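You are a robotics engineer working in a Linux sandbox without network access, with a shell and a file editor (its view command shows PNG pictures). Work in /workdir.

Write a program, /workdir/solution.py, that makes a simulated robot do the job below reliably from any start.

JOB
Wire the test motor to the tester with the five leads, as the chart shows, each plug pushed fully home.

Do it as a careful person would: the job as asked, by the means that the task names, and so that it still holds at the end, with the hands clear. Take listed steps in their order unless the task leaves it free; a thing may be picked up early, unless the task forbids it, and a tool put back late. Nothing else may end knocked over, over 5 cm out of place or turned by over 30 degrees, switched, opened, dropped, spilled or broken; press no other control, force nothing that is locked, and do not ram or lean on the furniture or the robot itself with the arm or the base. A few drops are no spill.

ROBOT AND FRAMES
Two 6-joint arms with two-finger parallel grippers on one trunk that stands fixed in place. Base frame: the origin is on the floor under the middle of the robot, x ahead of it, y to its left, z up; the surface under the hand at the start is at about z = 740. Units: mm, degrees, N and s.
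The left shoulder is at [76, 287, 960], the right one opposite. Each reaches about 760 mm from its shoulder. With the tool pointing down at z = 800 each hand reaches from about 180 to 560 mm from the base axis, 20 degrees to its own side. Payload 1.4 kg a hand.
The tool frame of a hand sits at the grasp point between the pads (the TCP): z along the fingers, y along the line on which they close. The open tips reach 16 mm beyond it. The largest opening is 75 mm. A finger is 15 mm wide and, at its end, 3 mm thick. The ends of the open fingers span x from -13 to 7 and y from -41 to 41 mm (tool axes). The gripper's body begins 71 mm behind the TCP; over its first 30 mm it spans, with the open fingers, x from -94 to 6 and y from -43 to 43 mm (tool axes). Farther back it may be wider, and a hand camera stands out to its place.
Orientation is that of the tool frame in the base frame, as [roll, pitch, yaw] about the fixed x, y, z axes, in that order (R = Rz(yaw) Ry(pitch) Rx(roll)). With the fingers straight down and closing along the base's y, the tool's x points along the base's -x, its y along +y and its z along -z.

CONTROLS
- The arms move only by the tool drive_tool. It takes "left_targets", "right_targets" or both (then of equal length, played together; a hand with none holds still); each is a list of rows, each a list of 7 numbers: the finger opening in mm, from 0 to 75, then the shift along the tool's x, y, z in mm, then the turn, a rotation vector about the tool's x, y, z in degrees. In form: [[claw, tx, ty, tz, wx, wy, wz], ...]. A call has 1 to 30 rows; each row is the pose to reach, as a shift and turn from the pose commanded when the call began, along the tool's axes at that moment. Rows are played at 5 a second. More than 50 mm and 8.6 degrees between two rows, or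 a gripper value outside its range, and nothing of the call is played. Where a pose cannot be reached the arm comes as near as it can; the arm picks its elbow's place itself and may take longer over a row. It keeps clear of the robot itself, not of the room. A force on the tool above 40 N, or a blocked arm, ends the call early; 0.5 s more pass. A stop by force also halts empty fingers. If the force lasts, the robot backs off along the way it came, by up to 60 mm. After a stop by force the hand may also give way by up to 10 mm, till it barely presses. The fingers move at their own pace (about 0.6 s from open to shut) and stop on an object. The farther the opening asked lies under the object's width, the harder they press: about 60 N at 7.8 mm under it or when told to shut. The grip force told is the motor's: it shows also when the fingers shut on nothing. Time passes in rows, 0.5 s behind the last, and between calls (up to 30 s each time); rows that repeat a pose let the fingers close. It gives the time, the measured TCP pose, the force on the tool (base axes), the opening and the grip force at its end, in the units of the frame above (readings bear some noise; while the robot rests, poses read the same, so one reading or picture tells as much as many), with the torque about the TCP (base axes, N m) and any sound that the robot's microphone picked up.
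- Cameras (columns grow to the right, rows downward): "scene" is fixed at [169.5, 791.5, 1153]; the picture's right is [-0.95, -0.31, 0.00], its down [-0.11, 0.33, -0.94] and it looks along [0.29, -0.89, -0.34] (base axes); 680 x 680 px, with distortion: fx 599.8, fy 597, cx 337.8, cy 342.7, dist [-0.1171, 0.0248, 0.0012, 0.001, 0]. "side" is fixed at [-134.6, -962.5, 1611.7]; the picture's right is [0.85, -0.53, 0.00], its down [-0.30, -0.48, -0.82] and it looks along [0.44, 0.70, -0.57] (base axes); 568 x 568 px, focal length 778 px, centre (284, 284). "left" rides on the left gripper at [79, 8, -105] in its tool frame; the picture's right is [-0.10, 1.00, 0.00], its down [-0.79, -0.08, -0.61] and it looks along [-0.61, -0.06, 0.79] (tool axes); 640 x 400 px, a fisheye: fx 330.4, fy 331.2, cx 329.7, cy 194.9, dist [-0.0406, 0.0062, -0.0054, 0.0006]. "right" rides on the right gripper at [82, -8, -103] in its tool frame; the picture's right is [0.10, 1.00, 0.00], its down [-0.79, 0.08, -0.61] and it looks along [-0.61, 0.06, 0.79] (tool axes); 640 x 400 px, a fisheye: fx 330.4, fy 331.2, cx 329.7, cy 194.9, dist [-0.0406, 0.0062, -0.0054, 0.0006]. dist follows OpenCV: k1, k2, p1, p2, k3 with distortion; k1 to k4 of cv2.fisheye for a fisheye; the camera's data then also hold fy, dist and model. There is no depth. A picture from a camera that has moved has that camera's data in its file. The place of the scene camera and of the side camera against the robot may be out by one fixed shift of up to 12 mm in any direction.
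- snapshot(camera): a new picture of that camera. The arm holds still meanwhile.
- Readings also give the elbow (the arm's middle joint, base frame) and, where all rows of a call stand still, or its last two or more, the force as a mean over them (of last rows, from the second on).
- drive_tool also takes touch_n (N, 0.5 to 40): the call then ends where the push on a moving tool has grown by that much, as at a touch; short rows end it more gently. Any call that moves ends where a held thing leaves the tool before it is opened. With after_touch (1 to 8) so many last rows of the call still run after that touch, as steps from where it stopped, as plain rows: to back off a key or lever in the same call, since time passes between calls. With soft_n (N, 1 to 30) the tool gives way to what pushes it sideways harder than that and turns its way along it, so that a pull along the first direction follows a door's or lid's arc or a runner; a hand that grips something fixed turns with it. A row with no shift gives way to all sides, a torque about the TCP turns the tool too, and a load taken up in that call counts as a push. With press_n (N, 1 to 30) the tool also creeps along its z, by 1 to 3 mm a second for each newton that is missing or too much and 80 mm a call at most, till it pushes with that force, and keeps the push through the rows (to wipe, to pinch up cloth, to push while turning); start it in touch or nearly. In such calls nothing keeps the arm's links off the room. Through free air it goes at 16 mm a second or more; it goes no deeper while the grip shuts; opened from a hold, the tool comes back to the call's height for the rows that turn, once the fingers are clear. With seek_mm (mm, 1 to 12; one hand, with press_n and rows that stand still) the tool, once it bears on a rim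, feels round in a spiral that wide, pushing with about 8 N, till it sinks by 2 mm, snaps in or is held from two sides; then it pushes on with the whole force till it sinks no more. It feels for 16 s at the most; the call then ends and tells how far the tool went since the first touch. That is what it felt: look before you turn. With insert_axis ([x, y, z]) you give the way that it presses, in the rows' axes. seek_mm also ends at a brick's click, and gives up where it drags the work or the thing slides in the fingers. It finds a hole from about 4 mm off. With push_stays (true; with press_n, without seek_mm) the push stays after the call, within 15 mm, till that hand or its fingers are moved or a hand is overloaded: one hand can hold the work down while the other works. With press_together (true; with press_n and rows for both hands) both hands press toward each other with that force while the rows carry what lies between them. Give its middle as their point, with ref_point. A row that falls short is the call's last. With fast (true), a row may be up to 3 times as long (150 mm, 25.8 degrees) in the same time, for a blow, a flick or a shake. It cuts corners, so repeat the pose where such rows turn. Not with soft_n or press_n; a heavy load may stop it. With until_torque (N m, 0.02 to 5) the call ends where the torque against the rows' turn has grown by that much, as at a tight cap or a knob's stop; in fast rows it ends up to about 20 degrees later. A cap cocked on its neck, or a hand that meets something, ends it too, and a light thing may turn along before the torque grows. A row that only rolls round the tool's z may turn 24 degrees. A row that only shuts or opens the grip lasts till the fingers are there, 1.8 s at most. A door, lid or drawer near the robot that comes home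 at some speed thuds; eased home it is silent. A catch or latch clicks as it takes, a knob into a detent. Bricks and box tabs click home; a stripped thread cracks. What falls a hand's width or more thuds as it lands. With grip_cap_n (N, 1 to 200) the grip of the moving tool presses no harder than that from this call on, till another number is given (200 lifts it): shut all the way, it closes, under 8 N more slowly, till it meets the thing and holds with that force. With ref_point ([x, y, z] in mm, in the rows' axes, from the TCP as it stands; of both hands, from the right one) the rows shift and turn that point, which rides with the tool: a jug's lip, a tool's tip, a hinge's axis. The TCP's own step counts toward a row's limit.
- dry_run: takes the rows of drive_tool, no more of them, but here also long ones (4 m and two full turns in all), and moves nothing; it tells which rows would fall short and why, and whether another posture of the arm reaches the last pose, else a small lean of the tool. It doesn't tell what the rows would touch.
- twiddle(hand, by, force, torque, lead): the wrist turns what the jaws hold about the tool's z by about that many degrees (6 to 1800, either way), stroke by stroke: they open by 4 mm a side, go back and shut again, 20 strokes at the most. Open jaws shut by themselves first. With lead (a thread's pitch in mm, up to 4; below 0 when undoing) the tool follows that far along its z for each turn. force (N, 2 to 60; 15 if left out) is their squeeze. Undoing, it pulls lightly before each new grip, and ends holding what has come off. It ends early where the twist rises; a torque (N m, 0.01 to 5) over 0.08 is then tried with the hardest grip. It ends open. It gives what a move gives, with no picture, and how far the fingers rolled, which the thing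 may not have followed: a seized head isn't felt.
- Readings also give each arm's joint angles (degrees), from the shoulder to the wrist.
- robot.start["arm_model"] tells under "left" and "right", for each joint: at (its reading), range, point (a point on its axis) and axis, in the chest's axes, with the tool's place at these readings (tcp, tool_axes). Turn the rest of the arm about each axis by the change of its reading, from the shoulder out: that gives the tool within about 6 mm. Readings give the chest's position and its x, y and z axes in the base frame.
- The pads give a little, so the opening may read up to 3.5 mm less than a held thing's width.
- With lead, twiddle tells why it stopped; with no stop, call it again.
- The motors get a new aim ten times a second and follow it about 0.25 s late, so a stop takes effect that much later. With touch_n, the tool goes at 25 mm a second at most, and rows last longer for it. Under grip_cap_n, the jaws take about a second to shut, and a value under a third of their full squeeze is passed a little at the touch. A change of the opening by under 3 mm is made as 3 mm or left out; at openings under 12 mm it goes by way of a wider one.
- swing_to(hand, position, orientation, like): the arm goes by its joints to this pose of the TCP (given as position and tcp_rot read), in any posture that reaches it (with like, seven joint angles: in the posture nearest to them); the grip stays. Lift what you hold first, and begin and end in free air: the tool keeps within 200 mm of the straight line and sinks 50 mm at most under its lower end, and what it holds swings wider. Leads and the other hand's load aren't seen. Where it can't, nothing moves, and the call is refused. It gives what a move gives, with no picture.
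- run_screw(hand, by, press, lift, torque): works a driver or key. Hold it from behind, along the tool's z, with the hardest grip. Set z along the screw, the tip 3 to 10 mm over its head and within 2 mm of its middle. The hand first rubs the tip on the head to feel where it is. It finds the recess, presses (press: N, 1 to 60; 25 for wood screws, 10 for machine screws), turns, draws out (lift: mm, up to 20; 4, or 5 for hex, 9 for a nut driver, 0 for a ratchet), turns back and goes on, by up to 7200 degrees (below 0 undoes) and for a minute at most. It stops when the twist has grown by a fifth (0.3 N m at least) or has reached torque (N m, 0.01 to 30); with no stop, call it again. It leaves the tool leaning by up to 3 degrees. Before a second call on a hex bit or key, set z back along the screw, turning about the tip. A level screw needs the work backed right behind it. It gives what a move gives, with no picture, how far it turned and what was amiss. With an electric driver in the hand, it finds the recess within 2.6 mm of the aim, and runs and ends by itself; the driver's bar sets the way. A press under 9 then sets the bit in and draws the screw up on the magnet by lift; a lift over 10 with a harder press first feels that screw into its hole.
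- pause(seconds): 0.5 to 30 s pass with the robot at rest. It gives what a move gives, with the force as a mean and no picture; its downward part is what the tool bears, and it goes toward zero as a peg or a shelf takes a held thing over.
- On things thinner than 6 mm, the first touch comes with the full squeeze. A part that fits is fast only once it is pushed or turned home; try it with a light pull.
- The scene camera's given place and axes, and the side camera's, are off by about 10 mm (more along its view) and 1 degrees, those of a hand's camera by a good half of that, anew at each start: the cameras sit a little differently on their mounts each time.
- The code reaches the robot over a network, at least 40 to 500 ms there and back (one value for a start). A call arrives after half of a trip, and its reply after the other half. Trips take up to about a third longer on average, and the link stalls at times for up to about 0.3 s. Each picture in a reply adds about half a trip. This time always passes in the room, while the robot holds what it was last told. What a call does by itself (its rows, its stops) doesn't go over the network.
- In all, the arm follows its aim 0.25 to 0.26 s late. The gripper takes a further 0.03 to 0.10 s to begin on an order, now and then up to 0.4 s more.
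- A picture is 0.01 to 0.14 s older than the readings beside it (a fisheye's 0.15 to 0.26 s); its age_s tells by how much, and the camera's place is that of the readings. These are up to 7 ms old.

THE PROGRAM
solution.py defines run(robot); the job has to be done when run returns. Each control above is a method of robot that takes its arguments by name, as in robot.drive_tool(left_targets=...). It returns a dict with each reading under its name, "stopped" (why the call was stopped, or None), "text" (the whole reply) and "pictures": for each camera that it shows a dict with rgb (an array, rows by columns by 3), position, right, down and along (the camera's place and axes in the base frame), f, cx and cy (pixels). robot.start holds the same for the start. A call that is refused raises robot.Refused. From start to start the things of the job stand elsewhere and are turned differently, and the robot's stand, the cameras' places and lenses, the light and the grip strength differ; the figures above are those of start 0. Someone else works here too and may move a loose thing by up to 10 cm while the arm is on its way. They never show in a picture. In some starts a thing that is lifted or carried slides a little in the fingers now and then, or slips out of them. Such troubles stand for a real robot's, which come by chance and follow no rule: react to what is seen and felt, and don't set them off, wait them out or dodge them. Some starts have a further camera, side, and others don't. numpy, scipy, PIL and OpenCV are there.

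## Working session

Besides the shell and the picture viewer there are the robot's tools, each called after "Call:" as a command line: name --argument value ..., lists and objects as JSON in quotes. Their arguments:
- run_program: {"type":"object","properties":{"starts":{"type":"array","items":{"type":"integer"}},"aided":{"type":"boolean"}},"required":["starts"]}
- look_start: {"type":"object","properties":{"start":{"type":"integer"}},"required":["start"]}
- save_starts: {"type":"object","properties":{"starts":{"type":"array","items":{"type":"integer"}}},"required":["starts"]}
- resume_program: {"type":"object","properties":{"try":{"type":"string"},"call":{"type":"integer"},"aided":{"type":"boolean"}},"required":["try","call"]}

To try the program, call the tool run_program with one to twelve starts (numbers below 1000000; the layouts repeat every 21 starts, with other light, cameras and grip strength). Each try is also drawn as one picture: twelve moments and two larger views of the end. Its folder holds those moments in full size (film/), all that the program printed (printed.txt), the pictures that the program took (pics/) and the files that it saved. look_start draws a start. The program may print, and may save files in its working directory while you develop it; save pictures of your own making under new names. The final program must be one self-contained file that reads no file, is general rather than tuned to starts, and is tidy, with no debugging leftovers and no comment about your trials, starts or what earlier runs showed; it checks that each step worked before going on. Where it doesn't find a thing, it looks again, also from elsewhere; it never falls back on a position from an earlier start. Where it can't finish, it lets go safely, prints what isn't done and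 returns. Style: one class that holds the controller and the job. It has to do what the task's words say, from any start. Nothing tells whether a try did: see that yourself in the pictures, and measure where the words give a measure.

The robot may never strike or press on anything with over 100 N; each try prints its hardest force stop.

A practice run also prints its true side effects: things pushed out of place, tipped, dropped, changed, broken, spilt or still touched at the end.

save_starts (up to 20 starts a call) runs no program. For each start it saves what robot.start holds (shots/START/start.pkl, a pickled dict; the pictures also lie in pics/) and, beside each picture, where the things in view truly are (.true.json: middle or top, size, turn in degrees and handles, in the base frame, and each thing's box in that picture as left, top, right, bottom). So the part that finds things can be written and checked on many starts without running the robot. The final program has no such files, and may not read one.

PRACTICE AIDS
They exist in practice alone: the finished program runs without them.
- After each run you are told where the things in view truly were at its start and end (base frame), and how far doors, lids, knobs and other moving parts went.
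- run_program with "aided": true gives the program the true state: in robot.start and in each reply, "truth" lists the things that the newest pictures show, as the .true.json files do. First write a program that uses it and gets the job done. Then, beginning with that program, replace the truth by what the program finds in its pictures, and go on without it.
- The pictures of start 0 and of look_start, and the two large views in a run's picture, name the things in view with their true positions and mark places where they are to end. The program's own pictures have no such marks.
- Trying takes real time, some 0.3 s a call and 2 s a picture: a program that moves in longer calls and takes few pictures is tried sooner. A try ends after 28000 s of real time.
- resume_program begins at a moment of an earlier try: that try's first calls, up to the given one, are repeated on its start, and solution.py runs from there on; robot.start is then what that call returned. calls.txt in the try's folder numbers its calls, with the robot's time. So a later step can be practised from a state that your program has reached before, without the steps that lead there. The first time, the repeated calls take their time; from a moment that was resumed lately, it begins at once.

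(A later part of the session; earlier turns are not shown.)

Call:
run_program --starts '[231,232,233,234,235,236,238,239,240,241,242,243]'

```text
start 231: the program ran to its end; ended at 1099 s after 668 calls; force stops 0; side effects: none; picture: runs/044_start231/film.png
truly, at the start (base frame, mm): brown lead middle [423.0, -13.0, 742.0]; brown plug middle [426.0, 261.0, 746.0], turned -20.0 degrees; brown plug middle [421.0, -287.0, 746.0], turned -18.0 degrees; blue lead middle [363.0, -181.0, 743.0]; blue plug middle [283.0, 81.0, 747.0], turned -167.0 degrees; blue plug middle [429.0, -448.0, 746.0], turned 7.0 degrees; green lead middle [480.0, -40.0, 742.0]; green plug middle [472.0, 234.0, 746.0], turned -4.0 degrees; green plug middle [488.0, -314.0, 746.0], turned -166.0 degrees; red lead middle [315.0, 57.0, 742.0]; red plug middle [316.0, 330.0, 746.0], turned -149.0 degrees; red plug middle [322.0, -215.0, 746.0], turned 2.0 degrees; yellow lead middle [402.0, 74.0, 743.0]; yellow plug middle [409.0, 346.0, 746.0], turned -158.0 degrees; yellow plug middle [456.0, -189.0, 747.0], turned 122.0 degrees; yellow t-shirt middle [525.0, -686.0, 775.0], its own corners (two of the hem, then the upper outer ends) [[530.0, -606.0, 742.0], [548.0, -682.0, 741.0], [427.0, -703.0, 741.0], [598.0, -626.0, 743.0]], the middle of its top edge [472.0, -778.0, 742.0], 17% lying open
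truly, at the end (base frame, mm): brown lead middle [411.0, -2.0, 756.0]; brown plug middle [519.0, 175.0, 785.0], turned 87.0 degrees; brown plug middle [519.0, -142.0, 785.0], turned -80.0 degrees; blue lead middle [386.0, 2.0, 759.0]; blue plug middle [519.0, 130.0, 785.0], turned 90.0 degrees; blue plug middle [519.0, -97.0, 785.0], turned 91.0 degrees; green lead middle [410.0, -91.0, 757.0]; green plug middle [519.0, 85.0, 785.0], turned 90.0 degrees; green plug middle [519.0, -277.0, 785.0], turned 87.0 degrees; red lead middle [389.0, -89.0, 760.0]; red plug middle [519.0, 40.0, 785.0], turned 94.0 degrees; red plug middle [519.0, -232.0, 785.0], turned 86.0 degrees; yellow lead middle [386.0, -60.0, 759.0]; yellow plug middle [519.0, -5.0, 785.0], turned 89.0 degrees; yellow plug middle [519.0, -187.0, 785.0], turned 76.0 degrees; yellow t-shirt middle [525.0, -686.0, 775.0], its own corners (two of the hem, then the upper outer ends) [[530.0, -606.0, 742.0], [548.0, -682.0, 741.0], [427.0, -703.0, 741.0], [598.0, -626.0, 743.0]], the middle of its top edge [472.0, -778.0, 742.0], 17% lying open

start 232: the program ran to its end; ended at 949 s after 582 calls; force stops 0; side effects: none; picture: runs/044_start232/film.png
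truly, at the start (base frame, mm): brown lead middle [444.0, 3.0, 743.0]; brown plug middle [462.0, 276.0, 746.0], turned -45.0 degrees; brown plug middle [408.0, -269.0, 747.0], turned 76.0 degrees; blue lead middle [294.0, -87.0, 742.0]; blue plug middle [303.0, 186.0, 746.0], turned -16.0 degrees; blue plug middle [286.0, -361.0, 746.0], turned -165.0 degrees; green lead middle [507.0, -136.0, 742.0]; green plug middle [486.0, 137.0, 746.0], turned -4.0 degrees; green plug middle [529.0, -409.0, 746.0], turned -158.0 degrees; red lead middle [428.0, -93.0, 742.0]; red plug middle [426.0, 181.0, 746.0], turned -2.0 degrees; red plug middle [437.0, -364.0, 746.0], turned -169.0 degrees; yellow lead middle [382.0, -165.0, 742.0]; yellow plug middle [373.0, 109.0, 746.0], turned -168.0 degrees; yellow plug middle [390.0, -439.0, 746.0], turned -6.0 degrees
truly, at the end (base frame, mm): brown lead middle [400.0, -43.0, 757.0]; brown plug middle [519.0, 125.0, 785.0], turned 90.0 degrees; brown plug middle [519.0, -192.0, 785.0], turned 88.0 degrees; blue lead middle [384.0, -36.0, 760.0]; blue plug middle [519.0, 80.0, 785.0], turned 88.0 degrees; blue plug middle [519.0, -147.0, 785.0], turned 87.0 degrees; green lead middle [414.0, -137.0, 762.0]; green plug middle [519.0, 35.0, 785.0], turned 90.0 degrees; green plug middle [519.0, -327.0, 785.0], turned 90.0 degrees; red lead middle [391.0, -137.0, 759.0]; red plug middle [519.0, -10.0, 785.0], turned 95.0 degrees; red plug middle [519.0, -282.0, 785.0], turned 87.0 degrees; yellow lead middle [382.0, -157.0, 758.0]; yellow plug middle [519.0, -55.0, 785.0], turned -94.0 degrees; yellow plug middle [519.0, -237.0, 785.0], turned 97.0 degrees; yellow t-shirt middle [525.0, -736.0, 775.0], its own corners (two of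 the hem, then the upper outer ends) [[530.0, -656.0, 742.0], [548.0, -731.0, 741.0], [427.0, -753.0, 741.0], [598.0, -676.0, 743.0]], the middle of its top edge [473.0, -828.0, 742.0], 17% lying open

start 233: the program ran to its end; ended at 151 s after 66 calls; force stops 0; side effects: none; picture: runs/044_start233/film.png
truly, at the start (base frame, mm): brown lead middle [378.0, -31.0, 742.0]; brown plug middle [352.0, 242.0, 746.0], turned -19.0 degrees; brown plug middle [403.0, -304.0, 746.0], turned -32.0 degrees; blue lead middle [192.0, -171.0, 742.0]; blue plug middle [179.0, 103.0, 746.0], turned -9.0 degrees; blue plug middle [205.0, -445.0, 746.0], turned -148.0 degrees; green lead middle [364.0, -182.0, 742.0]; green plug middle [353.0, 92.0, 746.0], turned -6.0 degrees; green plug middle [375.0, -456.0, 746.0], turned -160.0 degrees; red lead middle [250.0, -74.0, 743.0]; red plug middle [258.0, 199.0, 746.0], turned -178.0 degrees; red plug middle [201.0, -338.0, 750.0], turned -37.0 degrees; yellow lead middle [264.0, -164.0, 743.0]; yellow plug middle [288.0, 107.0, 746.0], turned -7.0 degrees; yellow plug middle [246.0, -435.0, 746.0], turned -19.0 degrees
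truly, at the end (base frame, mm): brown lead middle [378.0, -31.0, 742.0]; brown plug middle [352.0, 242.0, 746.0], turned -19.0 degrees; brown plug middle [403.0, -304.0, 746.0], turned -32.0 degrees; blue lead middle [192.0, -171.0, 742.0]; blue plug middle [179.0, 103.0, 746.0], turned -9.0 degrees; blue plug middle [205.0, -445.0, 746.0], turned -148.0 degrees; green lead middle [364.0, -182.0, 742.0]; green plug middle [353.0, 92.0, 746.0], turned -6.0 degrees; green plug middle [375.0, -456.0, 746.0], turned -160.0 degrees; red lead middle [250.0, -74.0, 743.0]; red plug middle [258.0, 199.0, 746.0], turned -178.0 degrees; red plug middle [201.0, -338.0, 750.0], turned -37.0 degrees; yellow lead middle [264.0, -164.0, 743.0]; yellow plug middle [288.0, 107.0, 746.0], turned -7.0 degrees; yellow plug middle [246.0, -435.0, 746.0], turned -19.0 degrees; yellow t-shirt middle [425.0, -786.0, 775.0], its own corners (two of the hem, then the upper outer ends) [[430.0, -706.0, 742.0], [448.0, -782.0, 741.0], [327.0, -803.0, 741.0], [498.0, -726.0, 743.0]], the middle of its top edge [372.0, -878.0, 742.0], 17% lying open
Not done: no lead is plugged in, as the sockets' labels and the chart could not be read.

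start 234: the program ran to its end; ended at 1378 s after 750 calls; force stops 0; side effects: none; picture: runs/044_start234/film.png
truly, at the start (base frame, mm): brown lead middle [410.0, -254.0, 742.0]; brown plug middle [387.0, 19.0, 746.0], turned -161.0 degrees; brown plug middle [431.0, -526.0, 746.0], turned -4.0 degrees; blue lead middle [241.0, -79.0, 742.0]; blue plug middle [281.0, 192.0, 746.0], turned -22.0 degrees; blue plug middle [203.0, -350.0, 746.0], turned -172.0 degrees; green lead middle [370.0, -113.0, 742.0]; green plug middle [345.0, 160.0, 746.0], turned -3.0 degrees; green plug middle [380.0, -387.0, 746.0], turned -170.0 degrees; red lead middle [202.0, -169.0, 742.0]; red plug middle [220.0, 104.0, 746.0], turned -48.0 degrees; red plug middle [183.0, -443.0, 746.0], turned -148.0 degrees; yellow lead middle [319.0, -230.0, 742.0]; yellow plug middle [279.0, 41.0, 746.0], turned -155.0 degrees; yellow plug middle [358.0, -502.0, 746.0], turned -3.0 degrees
truly, at the end (base frame, mm): brown lead middle [299.0, -82.0, 757.0]; brown plug middle [419.0, 75.0, 785.0], turned 89.0 degrees; brown plug middle [418.0, -242.0, 785.0], turned -88.0 degrees; blue lead middle [284.0, -79.0, 760.0]; blue plug middle [419.0, 30.0, 785.0], turned -44.0 degrees; blue plug middle [418.0, -197.0, 785.0], turned -90.0 degrees; green lead middle [323.0, -183.0, 754.0]; green plug middle [419.0, -15.0, 785.0], turned 131.0 degrees; green plug middle [418.0, -377.0, 785.0], turned -92.0 degrees; red lead middle [300.0, -208.0, 760.0]; red plug middle [419.0, -60.0, 785.0], turned 90.0 degrees; red plug middle [419.0, -332.0, 785.0], turned 89.0 degrees; yellow lead middle [279.0, -204.0, 757.0]; yellow plug middle [419.0, -105.0, 785.0], turned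 -92.0 degrees; yellow plug middle [419.0, -287.0, 785.0], turned 83.0 degrees; yellow t-shirt middle [425.0, -786.0, 775.0], its own corners (two of the hem, then the upper outer ends) [[430.0, -706.0, 742.0], [448.0, -782.0, 741.0], [327.0, -803.0, 741.0], [498.0, -726.0, 743.0]], the middle of its top edge [372.0, -878.0, 742.0], 17% lying open

start 235: the program ran to its end; ended at 929 s after 545 calls; force stops 0; side effects: none; picture: runs/044_start235/film.png
truly, at the start (base frame, mm): brown lead middle [430.0, -164.0, 742.0]; brown plug middle [432.0, 110.0, 746.0], turned -25.0 degrees; brown plug middle [429.0, -438.0, 746.0], turned -38.0 degrees; blue lead middle [246.0, 69.0, 742.0]; blue plug middle [249.0, 343.0, 746.0], turned -15.0 degrees; blue plug middle [243.0, -205.0, 746.0], turned -164.0 degrees; green lead middle [404.0, -82.0, 742.0]; green plug middle [417.0, 191.0, 746.0], turned -11.0 degrees; green plug middle [392.0, -356.0, 746.0], turned -165.0 degrees; red lead middle [272.0, -47.0, 742.0]; red plug middle [266.0, 227.0, 746.0], turned -43.0 degrees; red plug middle [278.0, -321.0, 746.0], turned -143.0 degrees; yellow lead middle [333.0, -59.0, 742.0]; yellow plug middle [324.0, 215.0, 746.0], turned -161.0 degrees; yellow plug middle [341.0, -332.0, 746.0], turned -10.0 degrees
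truly, at the end (base frame, mm): brown lead middle [350.0, 4.0, 758.0]; brown plug middle [469.0, 175.0, 785.0], turned 92.0 degrees; brown plug middle [469.0, -142.0, 785.0], turned 90.0 degrees; blue lead middle [333.0, 18.0, 760.0]; blue plug middle [469.0, 130.0, 785.0], turned -86.0 degrees; blue plug middle [469.0, -97.0, 785.0], turned -89.0 degrees; green lead middle [360.0, -93.0, 757.0]; green plug middle [469.0, 85.0, 785.0], turned -91.0 degrees; green plug middle [469.0, -277.0, 785.0], turned 93.0 degrees; red lead middle [351.0, -78.0, 760.0]; red plug middle [469.0, 40.0, 785.0], turned 90.0 degrees; red plug middle [469.0, -232.0, 785.0], turned 87.0 degrees; yellow lead middle [328.0, -93.0, 758.0]; yellow plug middle [469.0, -5.0, 785.0], turned -90.0 degrees; yellow plug middle [469.0, -187.0, 785.0], turned -99.0 degrees; yellow t-shirt middle [475.0, -686.0, 775.0], its own corners (two of the hem, then the upper outer ends) [[480.0, -606.0, 742.0], [498.0, -681.0, 741.0], [377.0, -703.0, 741.0], [548.0, -626.0, 743.0]], the middle of its top edge [423.0, -778.0, 742.0], 17% lying open

start 236: the program ran to its end; ended at 1204 s after 671 calls; force stops 1, the hardest at 40 N; side effects: none; picture: runs/044_start236/film.png
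truly, at the start (base frame, mm): brown lead middle [314.0, -15.0, 743.0]; brown plug middle [307.0, 252.0, 746.0], turned 1.0 degrees; brown plug middle [303.0, -282.0, 746.0], turned 173.0 degrees; blue lead middle [182.0, -90.0, 742.0]; blue plug middle [185.0, 184.0, 746.0], turned -15.0 degrees; blue plug middle [179.0, -364.0, 746.0], turned -164.0 degrees; green lead middle [370.0, -152.0, 744.0]; green plug middle [395.0, 118.0, 746.0], turned -4.0 degrees; green plug middle [342.0, -421.0, 746.0], turned 180.0 degrees; red lead middle [249.0, -149.0, 742.0]; red plug middle [246.0, 125.0, 746.0], turned -172.0 degrees; red plug middle [253.0, -423.0, 746.0], turned -154.0 degrees; yellow lead middle [294.0, -52.0, 745.0]; yellow plug middle [253.0, 210.0, 746.0], turned 179.0 degrees; yellow plug middle [370.0, -310.0, 747.0], turned 9.0 degrees
truly, at the end (base frame, mm): brown lead middle [300.0, -27.0, 758.0]; brown plug middle [419.0, 125.0, 785.0], turned -74.0 degrees; brown plug middle [419.0, -192.0, 785.0], turned 85.0 degrees; blue lead middle [302.0, -67.0, 759.0]; blue plug middle [419.0, 80.0, 785.0], turned -71.0 degrees; blue plug middle [419.0, -147.0, 785.0], turned 91.0 degrees; green lead middle [311.0, -146.0, 757.0]; green plug middle [419.0, 35.0, 785.0], turned 93.0 degrees; green plug middle [419.0, -327.0, 785.0], turned 90.0 degrees; red lead middle [288.0, -148.0, 759.0]; red plug middle [419.0, -10.0, 785.0], turned -135.0 degrees; red plug middle [419.0, -282.0, 785.0], turned 95.0 degrees; yellow lead middle [327.0, -96.0, 766.0]; yellow plug middle [419.0, -55.0, 785.0], turned 91.0 degrees; yellow plug middle [419.0, -237.0, 785.0], turned -105.0 degrees; yellow t-shirt middle [425.0, -736.0, 775.0], its own corners (two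 of the hem, then the upper outer ends) [[430.0, -656.0, 742.0], [448.0, -732.0, 741.0], [327.0, -753.0, 741.0], [498.0, -676.0, 743.0]], the middle of its top edge [372.0, -828.0, 742.0], 17% lying open

start 238: the program ran to its end; ended at 1038 s after 622 calls; force stops 0; side effects: none; picture: runs/044_start238/film.png
truly, at the start (base frame, mm): brown lead middle [399.0, 105.0, 742.0]; brown plug middle [383.0, 379.0, 746.0], turned -21.0 degrees; brown plug middle [415.0, -168.0, 746.0], turned -34.0 degrees; blue lead middle [311.0, -88.0, 742.0]; blue plug middle [315.0, 186.0, 746.0], turned -15.0 degrees; blue plug middle [307.0, -362.0, 746.0], turned -164.0 degrees; green lead middle [503.0, -44.0, 743.0]; green plug middle [470.0, 225.0, 746.0], turned 9.0 degrees; green plug middle [505.0, -314.0, 746.0], turned -159.0 degrees; red lead middle [327.0, 131.0, 742.0]; red plug middle [304.0, 404.0, 746.0], turned -39.0 degrees; red plug middle [350.0, -142.0, 746.0], turned -139.0 degrees; yellow lead middle [494.0, 54.0, 742.0]; yellow plug middle [509.0, 322.0, 746.0], turned -169.0 degrees; yellow plug middle [488.0, -216.0, 746.0], turned 0.0 degrees
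truly, at the end (base frame, mm): brown lead middle [398.0, 70.0, 758.0]; brown plug middle [519.0, 225.0, 785.0], turned 91.0 degrees; brown plug middle [519.0, -92.0, 785.0], turned -88.0 degrees; blue lead middle [401.0, 17.0, 761.0]; blue plug middle [519.0, 180.0, 785.0], turned 91.0 degrees; blue plug middle [519.0, -47.0, 785.0], turned 91.0 degrees; green lead middle [412.0, -53.0, 757.0]; green plug middle [519.0, 135.0, 785.0], turned 99.0 degrees; green plug middle [519.0, -227.0, 785.0], turned 89.0 degrees; red lead middle [389.0, -38.0, 760.0]; red plug middle [519.0, 90.0, 785.0], turned -87.0 degrees; red plug middle [519.0, -182.0, 785.0], turned 55.0 degrees; yellow lead middle [433.0, -1.0, 759.0]; yellow plug middle [519.0, 45.0, 785.0], turned 91.0 degrees; yellow plug middle [519.0, -137.0, 785.0], turned 88.0 degrees; yellow t-shirt middle [525.0, -636.0, 775.0], its own corners (two of the hem, then the upper outer ends) [[530.0, -556.0, 742.0], [548.0, -631.0, 741.0], [427.0, -653.0, 741.0], [598.0, -576.0, 743.0]], the middle of its top edge [473.0, -728.0, 742.0], 17% lying open

start 239: the program ran to its end; ended at 1210 s after 668 calls; force stops 0; side effects: none; picture: runs/044_start239/film.png
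truly, at the start (base frame, mm): brown lead middle [374.0, 110.0, 744.0]; brown plug middle [330.0, 381.0, 746.0], turned -171.0 degrees; brown plug middle [415.0, -162.0, 746.0], turned 9.0 degrees; blue lead middle [359.0, -108.0, 743.0]; blue plug middle [350.0, 165.0, 747.0], turned 178.0 degrees; blue plug middle [376.0, -382.0, 747.0], turned 2.0 degrees; green lead middle [495.0, 72.0, 742.0]; green plug middle [484.0, 346.0, 746.0], turned -6.0 degrees; green plug middle [506.0, -201.0, 746.0], turned -160.0 degrees; red lead middle [373.0, 109.0, 744.0]; red plug middle [399.0, 374.0, 746.0], turned -3.0 degrees; red plug middle [346.0, -156.0, 746.0], turned 10.0 degrees; yellow lead middle [374.0, -14.0, 742.0]; yellow plug middle [365.0, 260.0, 746.0], turned 4.0 degrees; yellow plug middle [378.0, -288.0, 746.0], turned -177.0 degrees
truly, at the end (base frame, mm): brown lead middle [403.0, 63.0, 761.0]; brown plug middle [519.0, 225.0, 785.0], turned 90.0 degrees; brown plug middle [519.0, -92.0, 785.0], turned 89.0 degrees; blue lead middle [407.0, 41.0, 764.0]; blue plug middle [519.0, 180.0, 785.0], turned -90.0 degrees; blue plug middle [519.0, -47.0, 785.0], turned -90.0 degrees; green lead middle [410.0, -46.0, 756.0]; green plug middle [519.0, 135.0, 785.0], turned 97.0 degrees; green plug middle [519.0, -227.0, 785.0], turned 55.0 degrees; red lead middle [397.0, -18.0, 762.0]; red plug middle [519.0, 90.0, 785.0], turned 90.0 degrees; red plug middle [519.0, -182.0, 785.0], turned -57.0 degrees; yellow lead middle [385.0, -34.0, 758.0]; yellow plug middle [519.0, 45.0, 785.0], turned 69.0 degrees; yellow plug middle [519.0, -137.0, 785.0], turned 110.0 degrees; yellow t-shirt middle [525.0, -636.0, 775.0], its own corners (two of the hem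, then the upper outer ends) [[530.0, -556.0, 742.0], [548.0, -632.0, 741.0], [427.0, -653.0, 741.0], [598.0, -576.0, 743.0]], the middle of its top edge [472.0, -728.0, 742.0], 17% lying open

start 240: the program ran to its end; ended at 3220 s after 1636 calls; force stops 0; side effects: none; picture: runs/044_start240/film.png
truly, at the start (base frame, mm): brown lead middle [434.0, 69.0, 742.0]; brown plug middle [459.0, 341.0, 746.0], turned -6.0 degrees; brown plug middle [415.0, -204.0, 747.0], turned -178.0 degrees; blue lead middle [288.0, 40.0, 742.0]; blue plug middle [292.0, 314.0, 746.0], turned -15.0 degrees; blue plug middle [284.0, -234.0, 746.0], turned -164.0 degrees; green lead middle [479.0, -33.0, 742.0]; green plug middle [469.0, 240.0, 746.0], turned -3.0 degrees; green plug middle [486.0, -306.0, 746.0], turned -11.0 degrees; red lead middle [397.0, -130.0, 742.0]; red plug middle [336.0, 137.0, 746.0], turned -129.0 degrees; red plug middle [458.0, -397.0, 746.0], turned -151.0 degrees; yellow lead middle [460.0, 90.0, 747.0]; yellow plug middle [406.0, 359.0, 746.0], turned -171.0 degrees; yellow plug middle [485.0, -183.0, 746.0], turned 8.0 degrees; yellow t-shirt middle [525.0, -636.0, 775.0], its own corners (two of the hem, then the upper outer ends) [[530.0, -556.0, 742.0], [548.0, -632.0, 741.0], [427.0, -653.0, 741.0], [598.0, -576.0, 743.0]], the middle of its top edge [472.0, -728.0, 742.0], 17% lying open
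truly, at the end (base frame, mm): brown lead middle [396.0, 66.0, 761.0]; brown plug middle [519.0, 225.0, 785.0], turned 95.0 degrees; brown plug middle [519.0, -92.0, 785.0], turned -90.0 degrees; blue lead middle [394.0, 26.0, 762.0]; blue plug middle [519.0, 180.0, 785.0], turned 108.0 degrees; blue plug middle [519.0, -47.0, 785.0], turned 39.0 degrees; green lead middle [418.0, -25.0, 760.0]; green plug middle [519.0, 135.0, 785.0], turned 91.0 degrees; green plug middle [518.0, -227.0, 785.0], turned 89.0 degrees; red lead middle [393.0, -43.0, 763.0]; red plug middle [519.0, 90.0, 785.0], turned 90.0 degrees; red plug middle [519.0, -182.0, 785.0], turned 90.0 degrees; yellow lead middle [400.0, 4.0, 757.0]; yellow plug middle [519.0, 45.0, 785.0], turned 90.0 degrees; yellow plug middle [519.0, -137.0, 785.0], turned 89.0 degrees; yellow t-shirt middle [525.0, -636.0, 775.0], its own corners (two of the hem, then the upper outer ends) [[530.0, -556.0, 742.0], [548.0, -632.0, 741.0], [427.0, -653.0, 741.0], [598.0, -576.0, 743.0]], the middle of its top edge [472.0, -728.0, 742.0], 17% lying open
Not done: socket 5 from the left on the motor has no plug fully home.

start 241: the program ran to its end; ended at 1247 s after 704 calls; force stops 0; side effects: none; picture: runs/044_start241/film.png
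truly, at the start (base frame, mm): brown lead middle [447.0, 34.0, 742.0]; brown plug middle [440.0, 302.0, 746.0], turned -172.0 degrees; brown plug middle [431.0, -230.0, 746.0], turned -5.0 degrees; blue lead middle [238.0, -126.0, 742.0]; blue plug middle [232.0, 148.0, 746.0], turned -13.0 degrees; blue plug middle [244.0, -400.0, 746.0], turned -162.0 degrees; green lead middle [414.0, -94.0, 743.0]; green plug middle [434.0, 177.0, 746.0], turned -20.0 degrees; green plug middle [389.0, -366.0, 746.0], turned -5.0 degrees; red lead middle [326.0, 8.0, 742.0]; red plug middle [352.0, 280.0, 746.0], turned -50.0 degrees; red plug middle [300.0, -265.0, 746.0], turned -149.0 degrees; yellow lead middle [428.0, -37.0, 745.0]; yellow plug middle [389.0, 230.0, 746.0], turned -168.0 degrees; yellow plug middle [454.0, -308.0, 746.0], turned 11.0 degrees
truly, at the end (base frame, mm): brown lead middle [403.0, -46.0, 774.0]; brown plug middle [469.0, 125.0, 785.0], turned 90.0 degrees; brown plug middle [469.0, -192.0, 785.0], turned 87.0 degrees; blue lead middle [358.0, -89.0, 760.0]; blue plug middle [469.0, 80.0, 785.0], turned -92.0 degrees; blue plug middle [469.0, -147.0, 785.0], turned 82.0 degrees; green lead middle [383.0, -113.0, 760.0]; green plug middle [469.0, 35.0, 785.0], turned 94.0 degrees; green plug middle [469.0, -327.0, 785.0], turned 77.0 degrees; red lead middle [339.0, -153.0, 759.0]; red plug middle [469.0, -10.0, 785.0], turned -105.0 degrees; red plug middle [469.0, -282.0, 785.0], turned 60.0 degrees; yellow lead middle [374.0, -129.0, 760.0]; yellow plug middle [469.0, -55.0, 785.0], turned 91.0 degrees; yellow plug middle [469.0, -237.0, 785.0], turned 90.0 degrees; yellow t-shirt middle [475.0, -736.0, 775.0], its own corners (two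 of the hem, then the upper outer ends) [[480.0, -656.0, 742.0], [498.0, -731.0, 741.0], [377.0, -753.0, 741.0], [548.0, -676.0, 743.0]], the middle of its top edge [423.0, -828.0, 742.0], 17% lying open

start 242: the program ran to its end; ended at 1173 s after 653 calls; force stops 0; side effects: none; picture: runs/044_start242/film.png
truly, at the start (base frame, mm): brown lead middle [390.0, -101.0, 742.0]; brown plug middle [399.0, 173.0, 746.0], turned -24.0 degrees; brown plug middle [380.0, -375.0, 746.0], turned -48.0 degrees; blue lead middle [200.0, -195.0, 742.0]; blue plug middle [208.0, 78.0, 746.0], turned -16.0 degrees; blue plug middle [193.0, -469.0, 746.0], turned -165.0 degrees; green lead middle [397.0, -238.0, 743.0]; green plug middle [359.0, 26.0, 746.0], turned -180.0 degrees; green plug middle [428.0, -507.0, 746.0], turned -173.0 degrees; red lead middle [252.0, -125.0, 742.0]; red plug middle [253.0, 149.0, 746.0], turned -44.0 degrees; red plug middle [251.0, -399.0, 746.0], turned -144.0 degrees; yellow lead middle [342.0, -162.0, 742.0]; yellow plug middle [348.0, 111.0, 746.0], turned -177.0 degrees; yellow plug middle [337.0, -436.0, 746.0], turned -4.0 degrees
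truly, at the end (base frame, mm): brown lead middle [303.0, -99.0, 758.0]; brown plug middle [419.0, 75.0, 785.0], turned 90.0 degrees; brown plug middle [418.0, -242.0, 785.0], turned 59.0 degrees; blue lead middle [286.0, -99.0, 759.0]; blue plug middle [419.0, 30.0, 785.0], turned -91.0 degrees; blue plug middle [418.0, -197.0, 785.0], turned -96.0 degrees; green lead middle [310.0, -194.0, 755.0]; green plug middle [419.0, -15.0, 785.0], turned -92.0 degrees; green plug middle [419.0, -377.0, 785.0], turned 86.0 degrees; red lead middle [296.0, -168.0, 757.0]; red plug middle [419.0, -60.0, 785.0], turned -82.0 degrees; red plug middle [418.0, -332.0, 785.0], turned 76.0 degrees; yellow lead middle [298.0, -210.0, 760.0]; yellow plug middle [419.0, -105.0, 785.0], turned 89.0 degrees; yellow plug middle [418.0, -287.0, 785.0], turned 92.0 degrees; yellow t-shirt middle [425.0, -786.0, 775.0], its own corners (two of the hem, then the upper outer ends) [[430.0, -706.0, 742.0], [448.0, -782.0, 741.0], [327.0, -803.0, 741.0], [498.0, -726.0, 743.0]], the middle of its top edge [372.0, -878.0, 742.0], 17% lying open

start 243: the program ran to its end; ended at 798 s after 445 calls; force stops 0; side effects: none; picture: runs/044_start243/film.png
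truly, at the start (base frame, mm): brown lead middle [411.0, -87.0, 742.0]; brown plug middle [397.0, 187.0, 746.0], turned -32.0 degrees; brown plug middle [424.0, -361.0, 746.0], turned -36.0 degrees; blue lead middle [297.0, -135.0, 742.0]; blue plug middle [310.0, 138.0, 746.0], turned -17.0 degrees; blue plug middle [283.0, -409.0, 746.0], turned -166.0 degrees; green lead middle [483.0, -222.0, 743.0]; green plug middle [454.0, 45.0, 746.0], turned 179.0 degrees; green plug middle [526.0, -490.0, 746.0], turned -171.0 degrees; red lead middle [462.0, -248.0, 742.0]; red plug middle [491.0, 25.0, 746.0], turned -164.0 degrees; red plug middle [438.0, -521.0, 746.0], turned -168.0 degrees; yellow lead middle [395.0, -215.0, 742.0]; yellow plug middle [401.0, 58.0, 746.0], turned 178.0 degrees; yellow plug middle [389.0, -489.0, 746.0], turned -11.0 degrees
truly, at the end (base frame, mm): brown lead middle [397.0, -87.0, 759.0]; brown plug middle [519.0, 75.0, 785.0], turned -86.0 degrees; brown plug middle [519.0, -242.0, 785.0], turned 2.0 degrees; blue lead middle [384.0, -88.0, 759.0]; blue plug middle [519.0, 30.0, 785.0], turned -84.0 degrees; blue plug middle [519.0, -197.0, 785.0], turned 79.0 degrees; green lead middle [408.0, -199.0, 757.0]; green plug middle [519.0, -15.0, 785.0], turned -93.0 degrees; green plug middle [519.0, -377.0, 785.0], turned 88.0 degrees; red lead middle [401.0, -203.0, 759.0]; red plug middle [519.0, -60.0, 785.0], turned -90.0 degrees; red plug middle [519.0, -332.0, 785.0], turned 72.0 degrees; yellow lead middle [382.0, -193.0, 758.0]; yellow plug middle [519.0, -105.0, 785.0], turned -99.0 degrees; yellow plug middle [519.0, -287.0, 785.0], turned 71.0 degrees; yellow t-shirt middle [525.0, -786.0, 775.0], its own corners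 (two of the hem, then the upper outer ends) [[530.0, -706.0, 742.0], [548.0, -782.0, 741.0], [427.0, -803.0, 741.0], [598.0, -726.0, 743.0]], the middle of its top edge [472.0, -878.0, 742.0], 17% lying open
```

```bash
cd /workdir; ls runs/044_start233 runs/044_start233/pics | head -80; cat runs/044_start233/printed.txt; echo ----; cat runs/044_start240/printed.txt; echo ---; for s in 231 232 234 235 236 238 239 241 242 243; do echo $s; cat runs/044_start$s/printed.txt; done
```

```text
runs/044_start233:
calls.txt
film
film.png
pics
printed.txt
solution.py

runs/044_start233/pics:
000_left.json
000_left.png
000_right.json
000_right.png
000_scene.json
000_scene.png
000_side.json
000_side.png
002_left.json
002_left.png
005_right.json
005_right.png
007_left.json
007_left.png
010_right.json
010_right.png
012_left.json
012_left.png
015_right.json
015_right.png
017_left.json
017_left.png
020_right.json
020_right.png
022_left.json
022_left.png
025_right.json
025_right.png
031_left.json
031_left.png
033_right.json
033_right.png
036_left.json
036_left.png
038_right.json
038_right.png
041_left.json
041_left.png
043_right.json
043_right.png
046_left.json
046_left.png
048_right.json
048_right.png
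051_left.json
051_left.png
053_right.json
053_right.png
059_left.json
059_left.png
061_right.json
061_right.png
064_left.json
064_left.png
066_right.json
066_right.png
068_left.json
068_left.png
071_right.json
071_right.png
073_left.json
073_left.png
076_right.json
076_right.png
079_left.json
079_left.png
081_right.json
081_right.png
Not done: no lead is plugged in, as the sockets' labels and the chart could not be read.
----
Not done: socket 5 from the left on the motor has no plug fully home.
---
231
232
234
235
236
238
239
241
242
243
```

```bash
cd /workdir/dev; cat p_chart.py
```

```text
    # ------------------------------------------------------------------ labels and chart

    def copy_labels(self, view, panel):
        """Keep a flat picture of each label that the view shows whole as a landmark, and its lettering."""
        clear = self.clear_view(view)
        for index in range(5):
            key = panel, index, "label"
            label = self.face((self.panels[panel][0], self.mark(key)), self.LABEL_WIDTH[panel], 10, 2)
            pixels = self.project(view, label)
            flat = self.sample(view.grey, pixels)
            word = self.lettering(np.exp(flat) * (1 if panel == "tester" else -1))
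            if self.sample(clear, pixels).mean() > 0.85 and word.any():
                self.labels.setdefault(key, (flat - flat.min()) / np.ptp(flat))
                self.wording[panel, index].append(word)

    def lettering(self, ink):
        """A word that stands out brightly from its ground, freed of shade and stretched to a standard size."""
        ink = cv2.morphologyEx(np.float32(ink), cv2.MORPH_TOPHAT, np.ones((15, 15)))
        ink = ink / np.maximum(cv2.blur(cv2.dilate(ink, np.ones((21, 21))), (11, 1)), 0.4 * ink.max() + 1e-6)
        left, top, width, height, _ = cv2.connectedComponentsWithStats(np.uint8(ink > 0.45))[2][1:].T
        letters = (top > 0) & (top + height < len(ink)) & (height > 0.2 * len(ink))
        if not letters.any():
            return np.zeros((32, 104), np.float32)
        spans = [(start[letters].min() - 0.5, (start + size)[letters].max() - 0.5)
                 for start, size in ((left, width), (top, height))]
        grid = np.meshgrid(*(low + (high - low) * (np.arange(-6, size + 6) + 0.5) / size
                             for (low, high), size in zip(spans, (92, 20))))
        return cv2.GaussianBlur(self.sample(ink, np.stack(grid, axis=-1)), (0, 0), 0.8)

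    @staticmethod
    def resemblance(word, label):
        """How alike two words are where they differ most, so that a single letter tells them apart."""
        return min(cv2.matchTemplate(word[2:-2, x - 2:x + 14], label[3:-3, x:x + 12], cv2.TM_CCOEFF_NORMED).max()
                   for x in range(4, 89, 6))

    def chart_words(self, views):
        """The words at both ends of each colour's bar on the chart, per panel; none if the bars do not show."""
        middle = np.mean([p for _, p in self.panels.values()], axis=0) + [220, 0, 250]
        grid = self.face((np.eye(3), middle), 400, 220, 1)
        flat = np.full(grid.shape, 255, np.float32)
        for view in views[::-1]:
            pixels = self.project(view, grid)
            clear = self.sample(cv2.erode(self.past_hand(view), np.ones((9, 9))), pixels) > 0.99
            flat[clear] = self.sample(view.rgb, pixels)[clear]
        flat = flat / cv2.blur(cv2.dilate(flat, np.ones((31, 31))), (21, 21)) * 255
        bars = []
        for colour in self.COLOURS:
            stats = cv2.connectedComponentsWithStats(self.mask(flat, colour).astype(np.uint8))[2][1:]
            bars.append([box[:4] for box in stats if 90 < box[2] < 260 and 0.06 < box[3] / box[2] < 0.25])
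        if not all(bars):
            return {}
        usual = np.median([box for found in bars for box in found], axis=0)
        words = {panel: [] for panel in self.PANELS}
        for found in bars:
            left, top, width, height = min(found, key=lambda box: np.abs(box - usual)[[0, 2]].sum())
            if abs(left - usual[0]) + abs(width - usual[2]) > 0.15 * width:
                return {}
            for panel, span in zip(self.PANELS, ((-0.73, -0.03), (1.03, 1.35))):
                grid = np.meshgrid(left + width * np.arange(*span, 0.006),
                                   top + height / 2 + width * np.arange(-0.19, 0.13, 0.006))
                words[panel].append(self.lettering(-self.sample(flat, np.stack(grid, axis=-1), 255).mean(axis=2)))
        return words

    def chart_matches(self, views):
        """Per panel whose words on the chart are all legible: how well each colour's word matches each label."""
        for panel, words in self.chart_words(views).items():
            match = np.array([[max(self.resemblance(word, label) for label in self.wording[panel, index])
                               for index in range(5)] for word in words])
            if match[linear_sum_assignment(-match)].min() > 0.55:
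                yield panel, match

    @staticmethod
    def paired(match):
        """The best socket for each colour, and by how much that beats any swap of two of them."""
        order = linear_sum_assignment(-match)[1]
        loss = match[range(5), order][:, None] - match[:, order]
        return order.tolist(), (loss + loss.T)[np.triu_indices(5, 1)].min()
```

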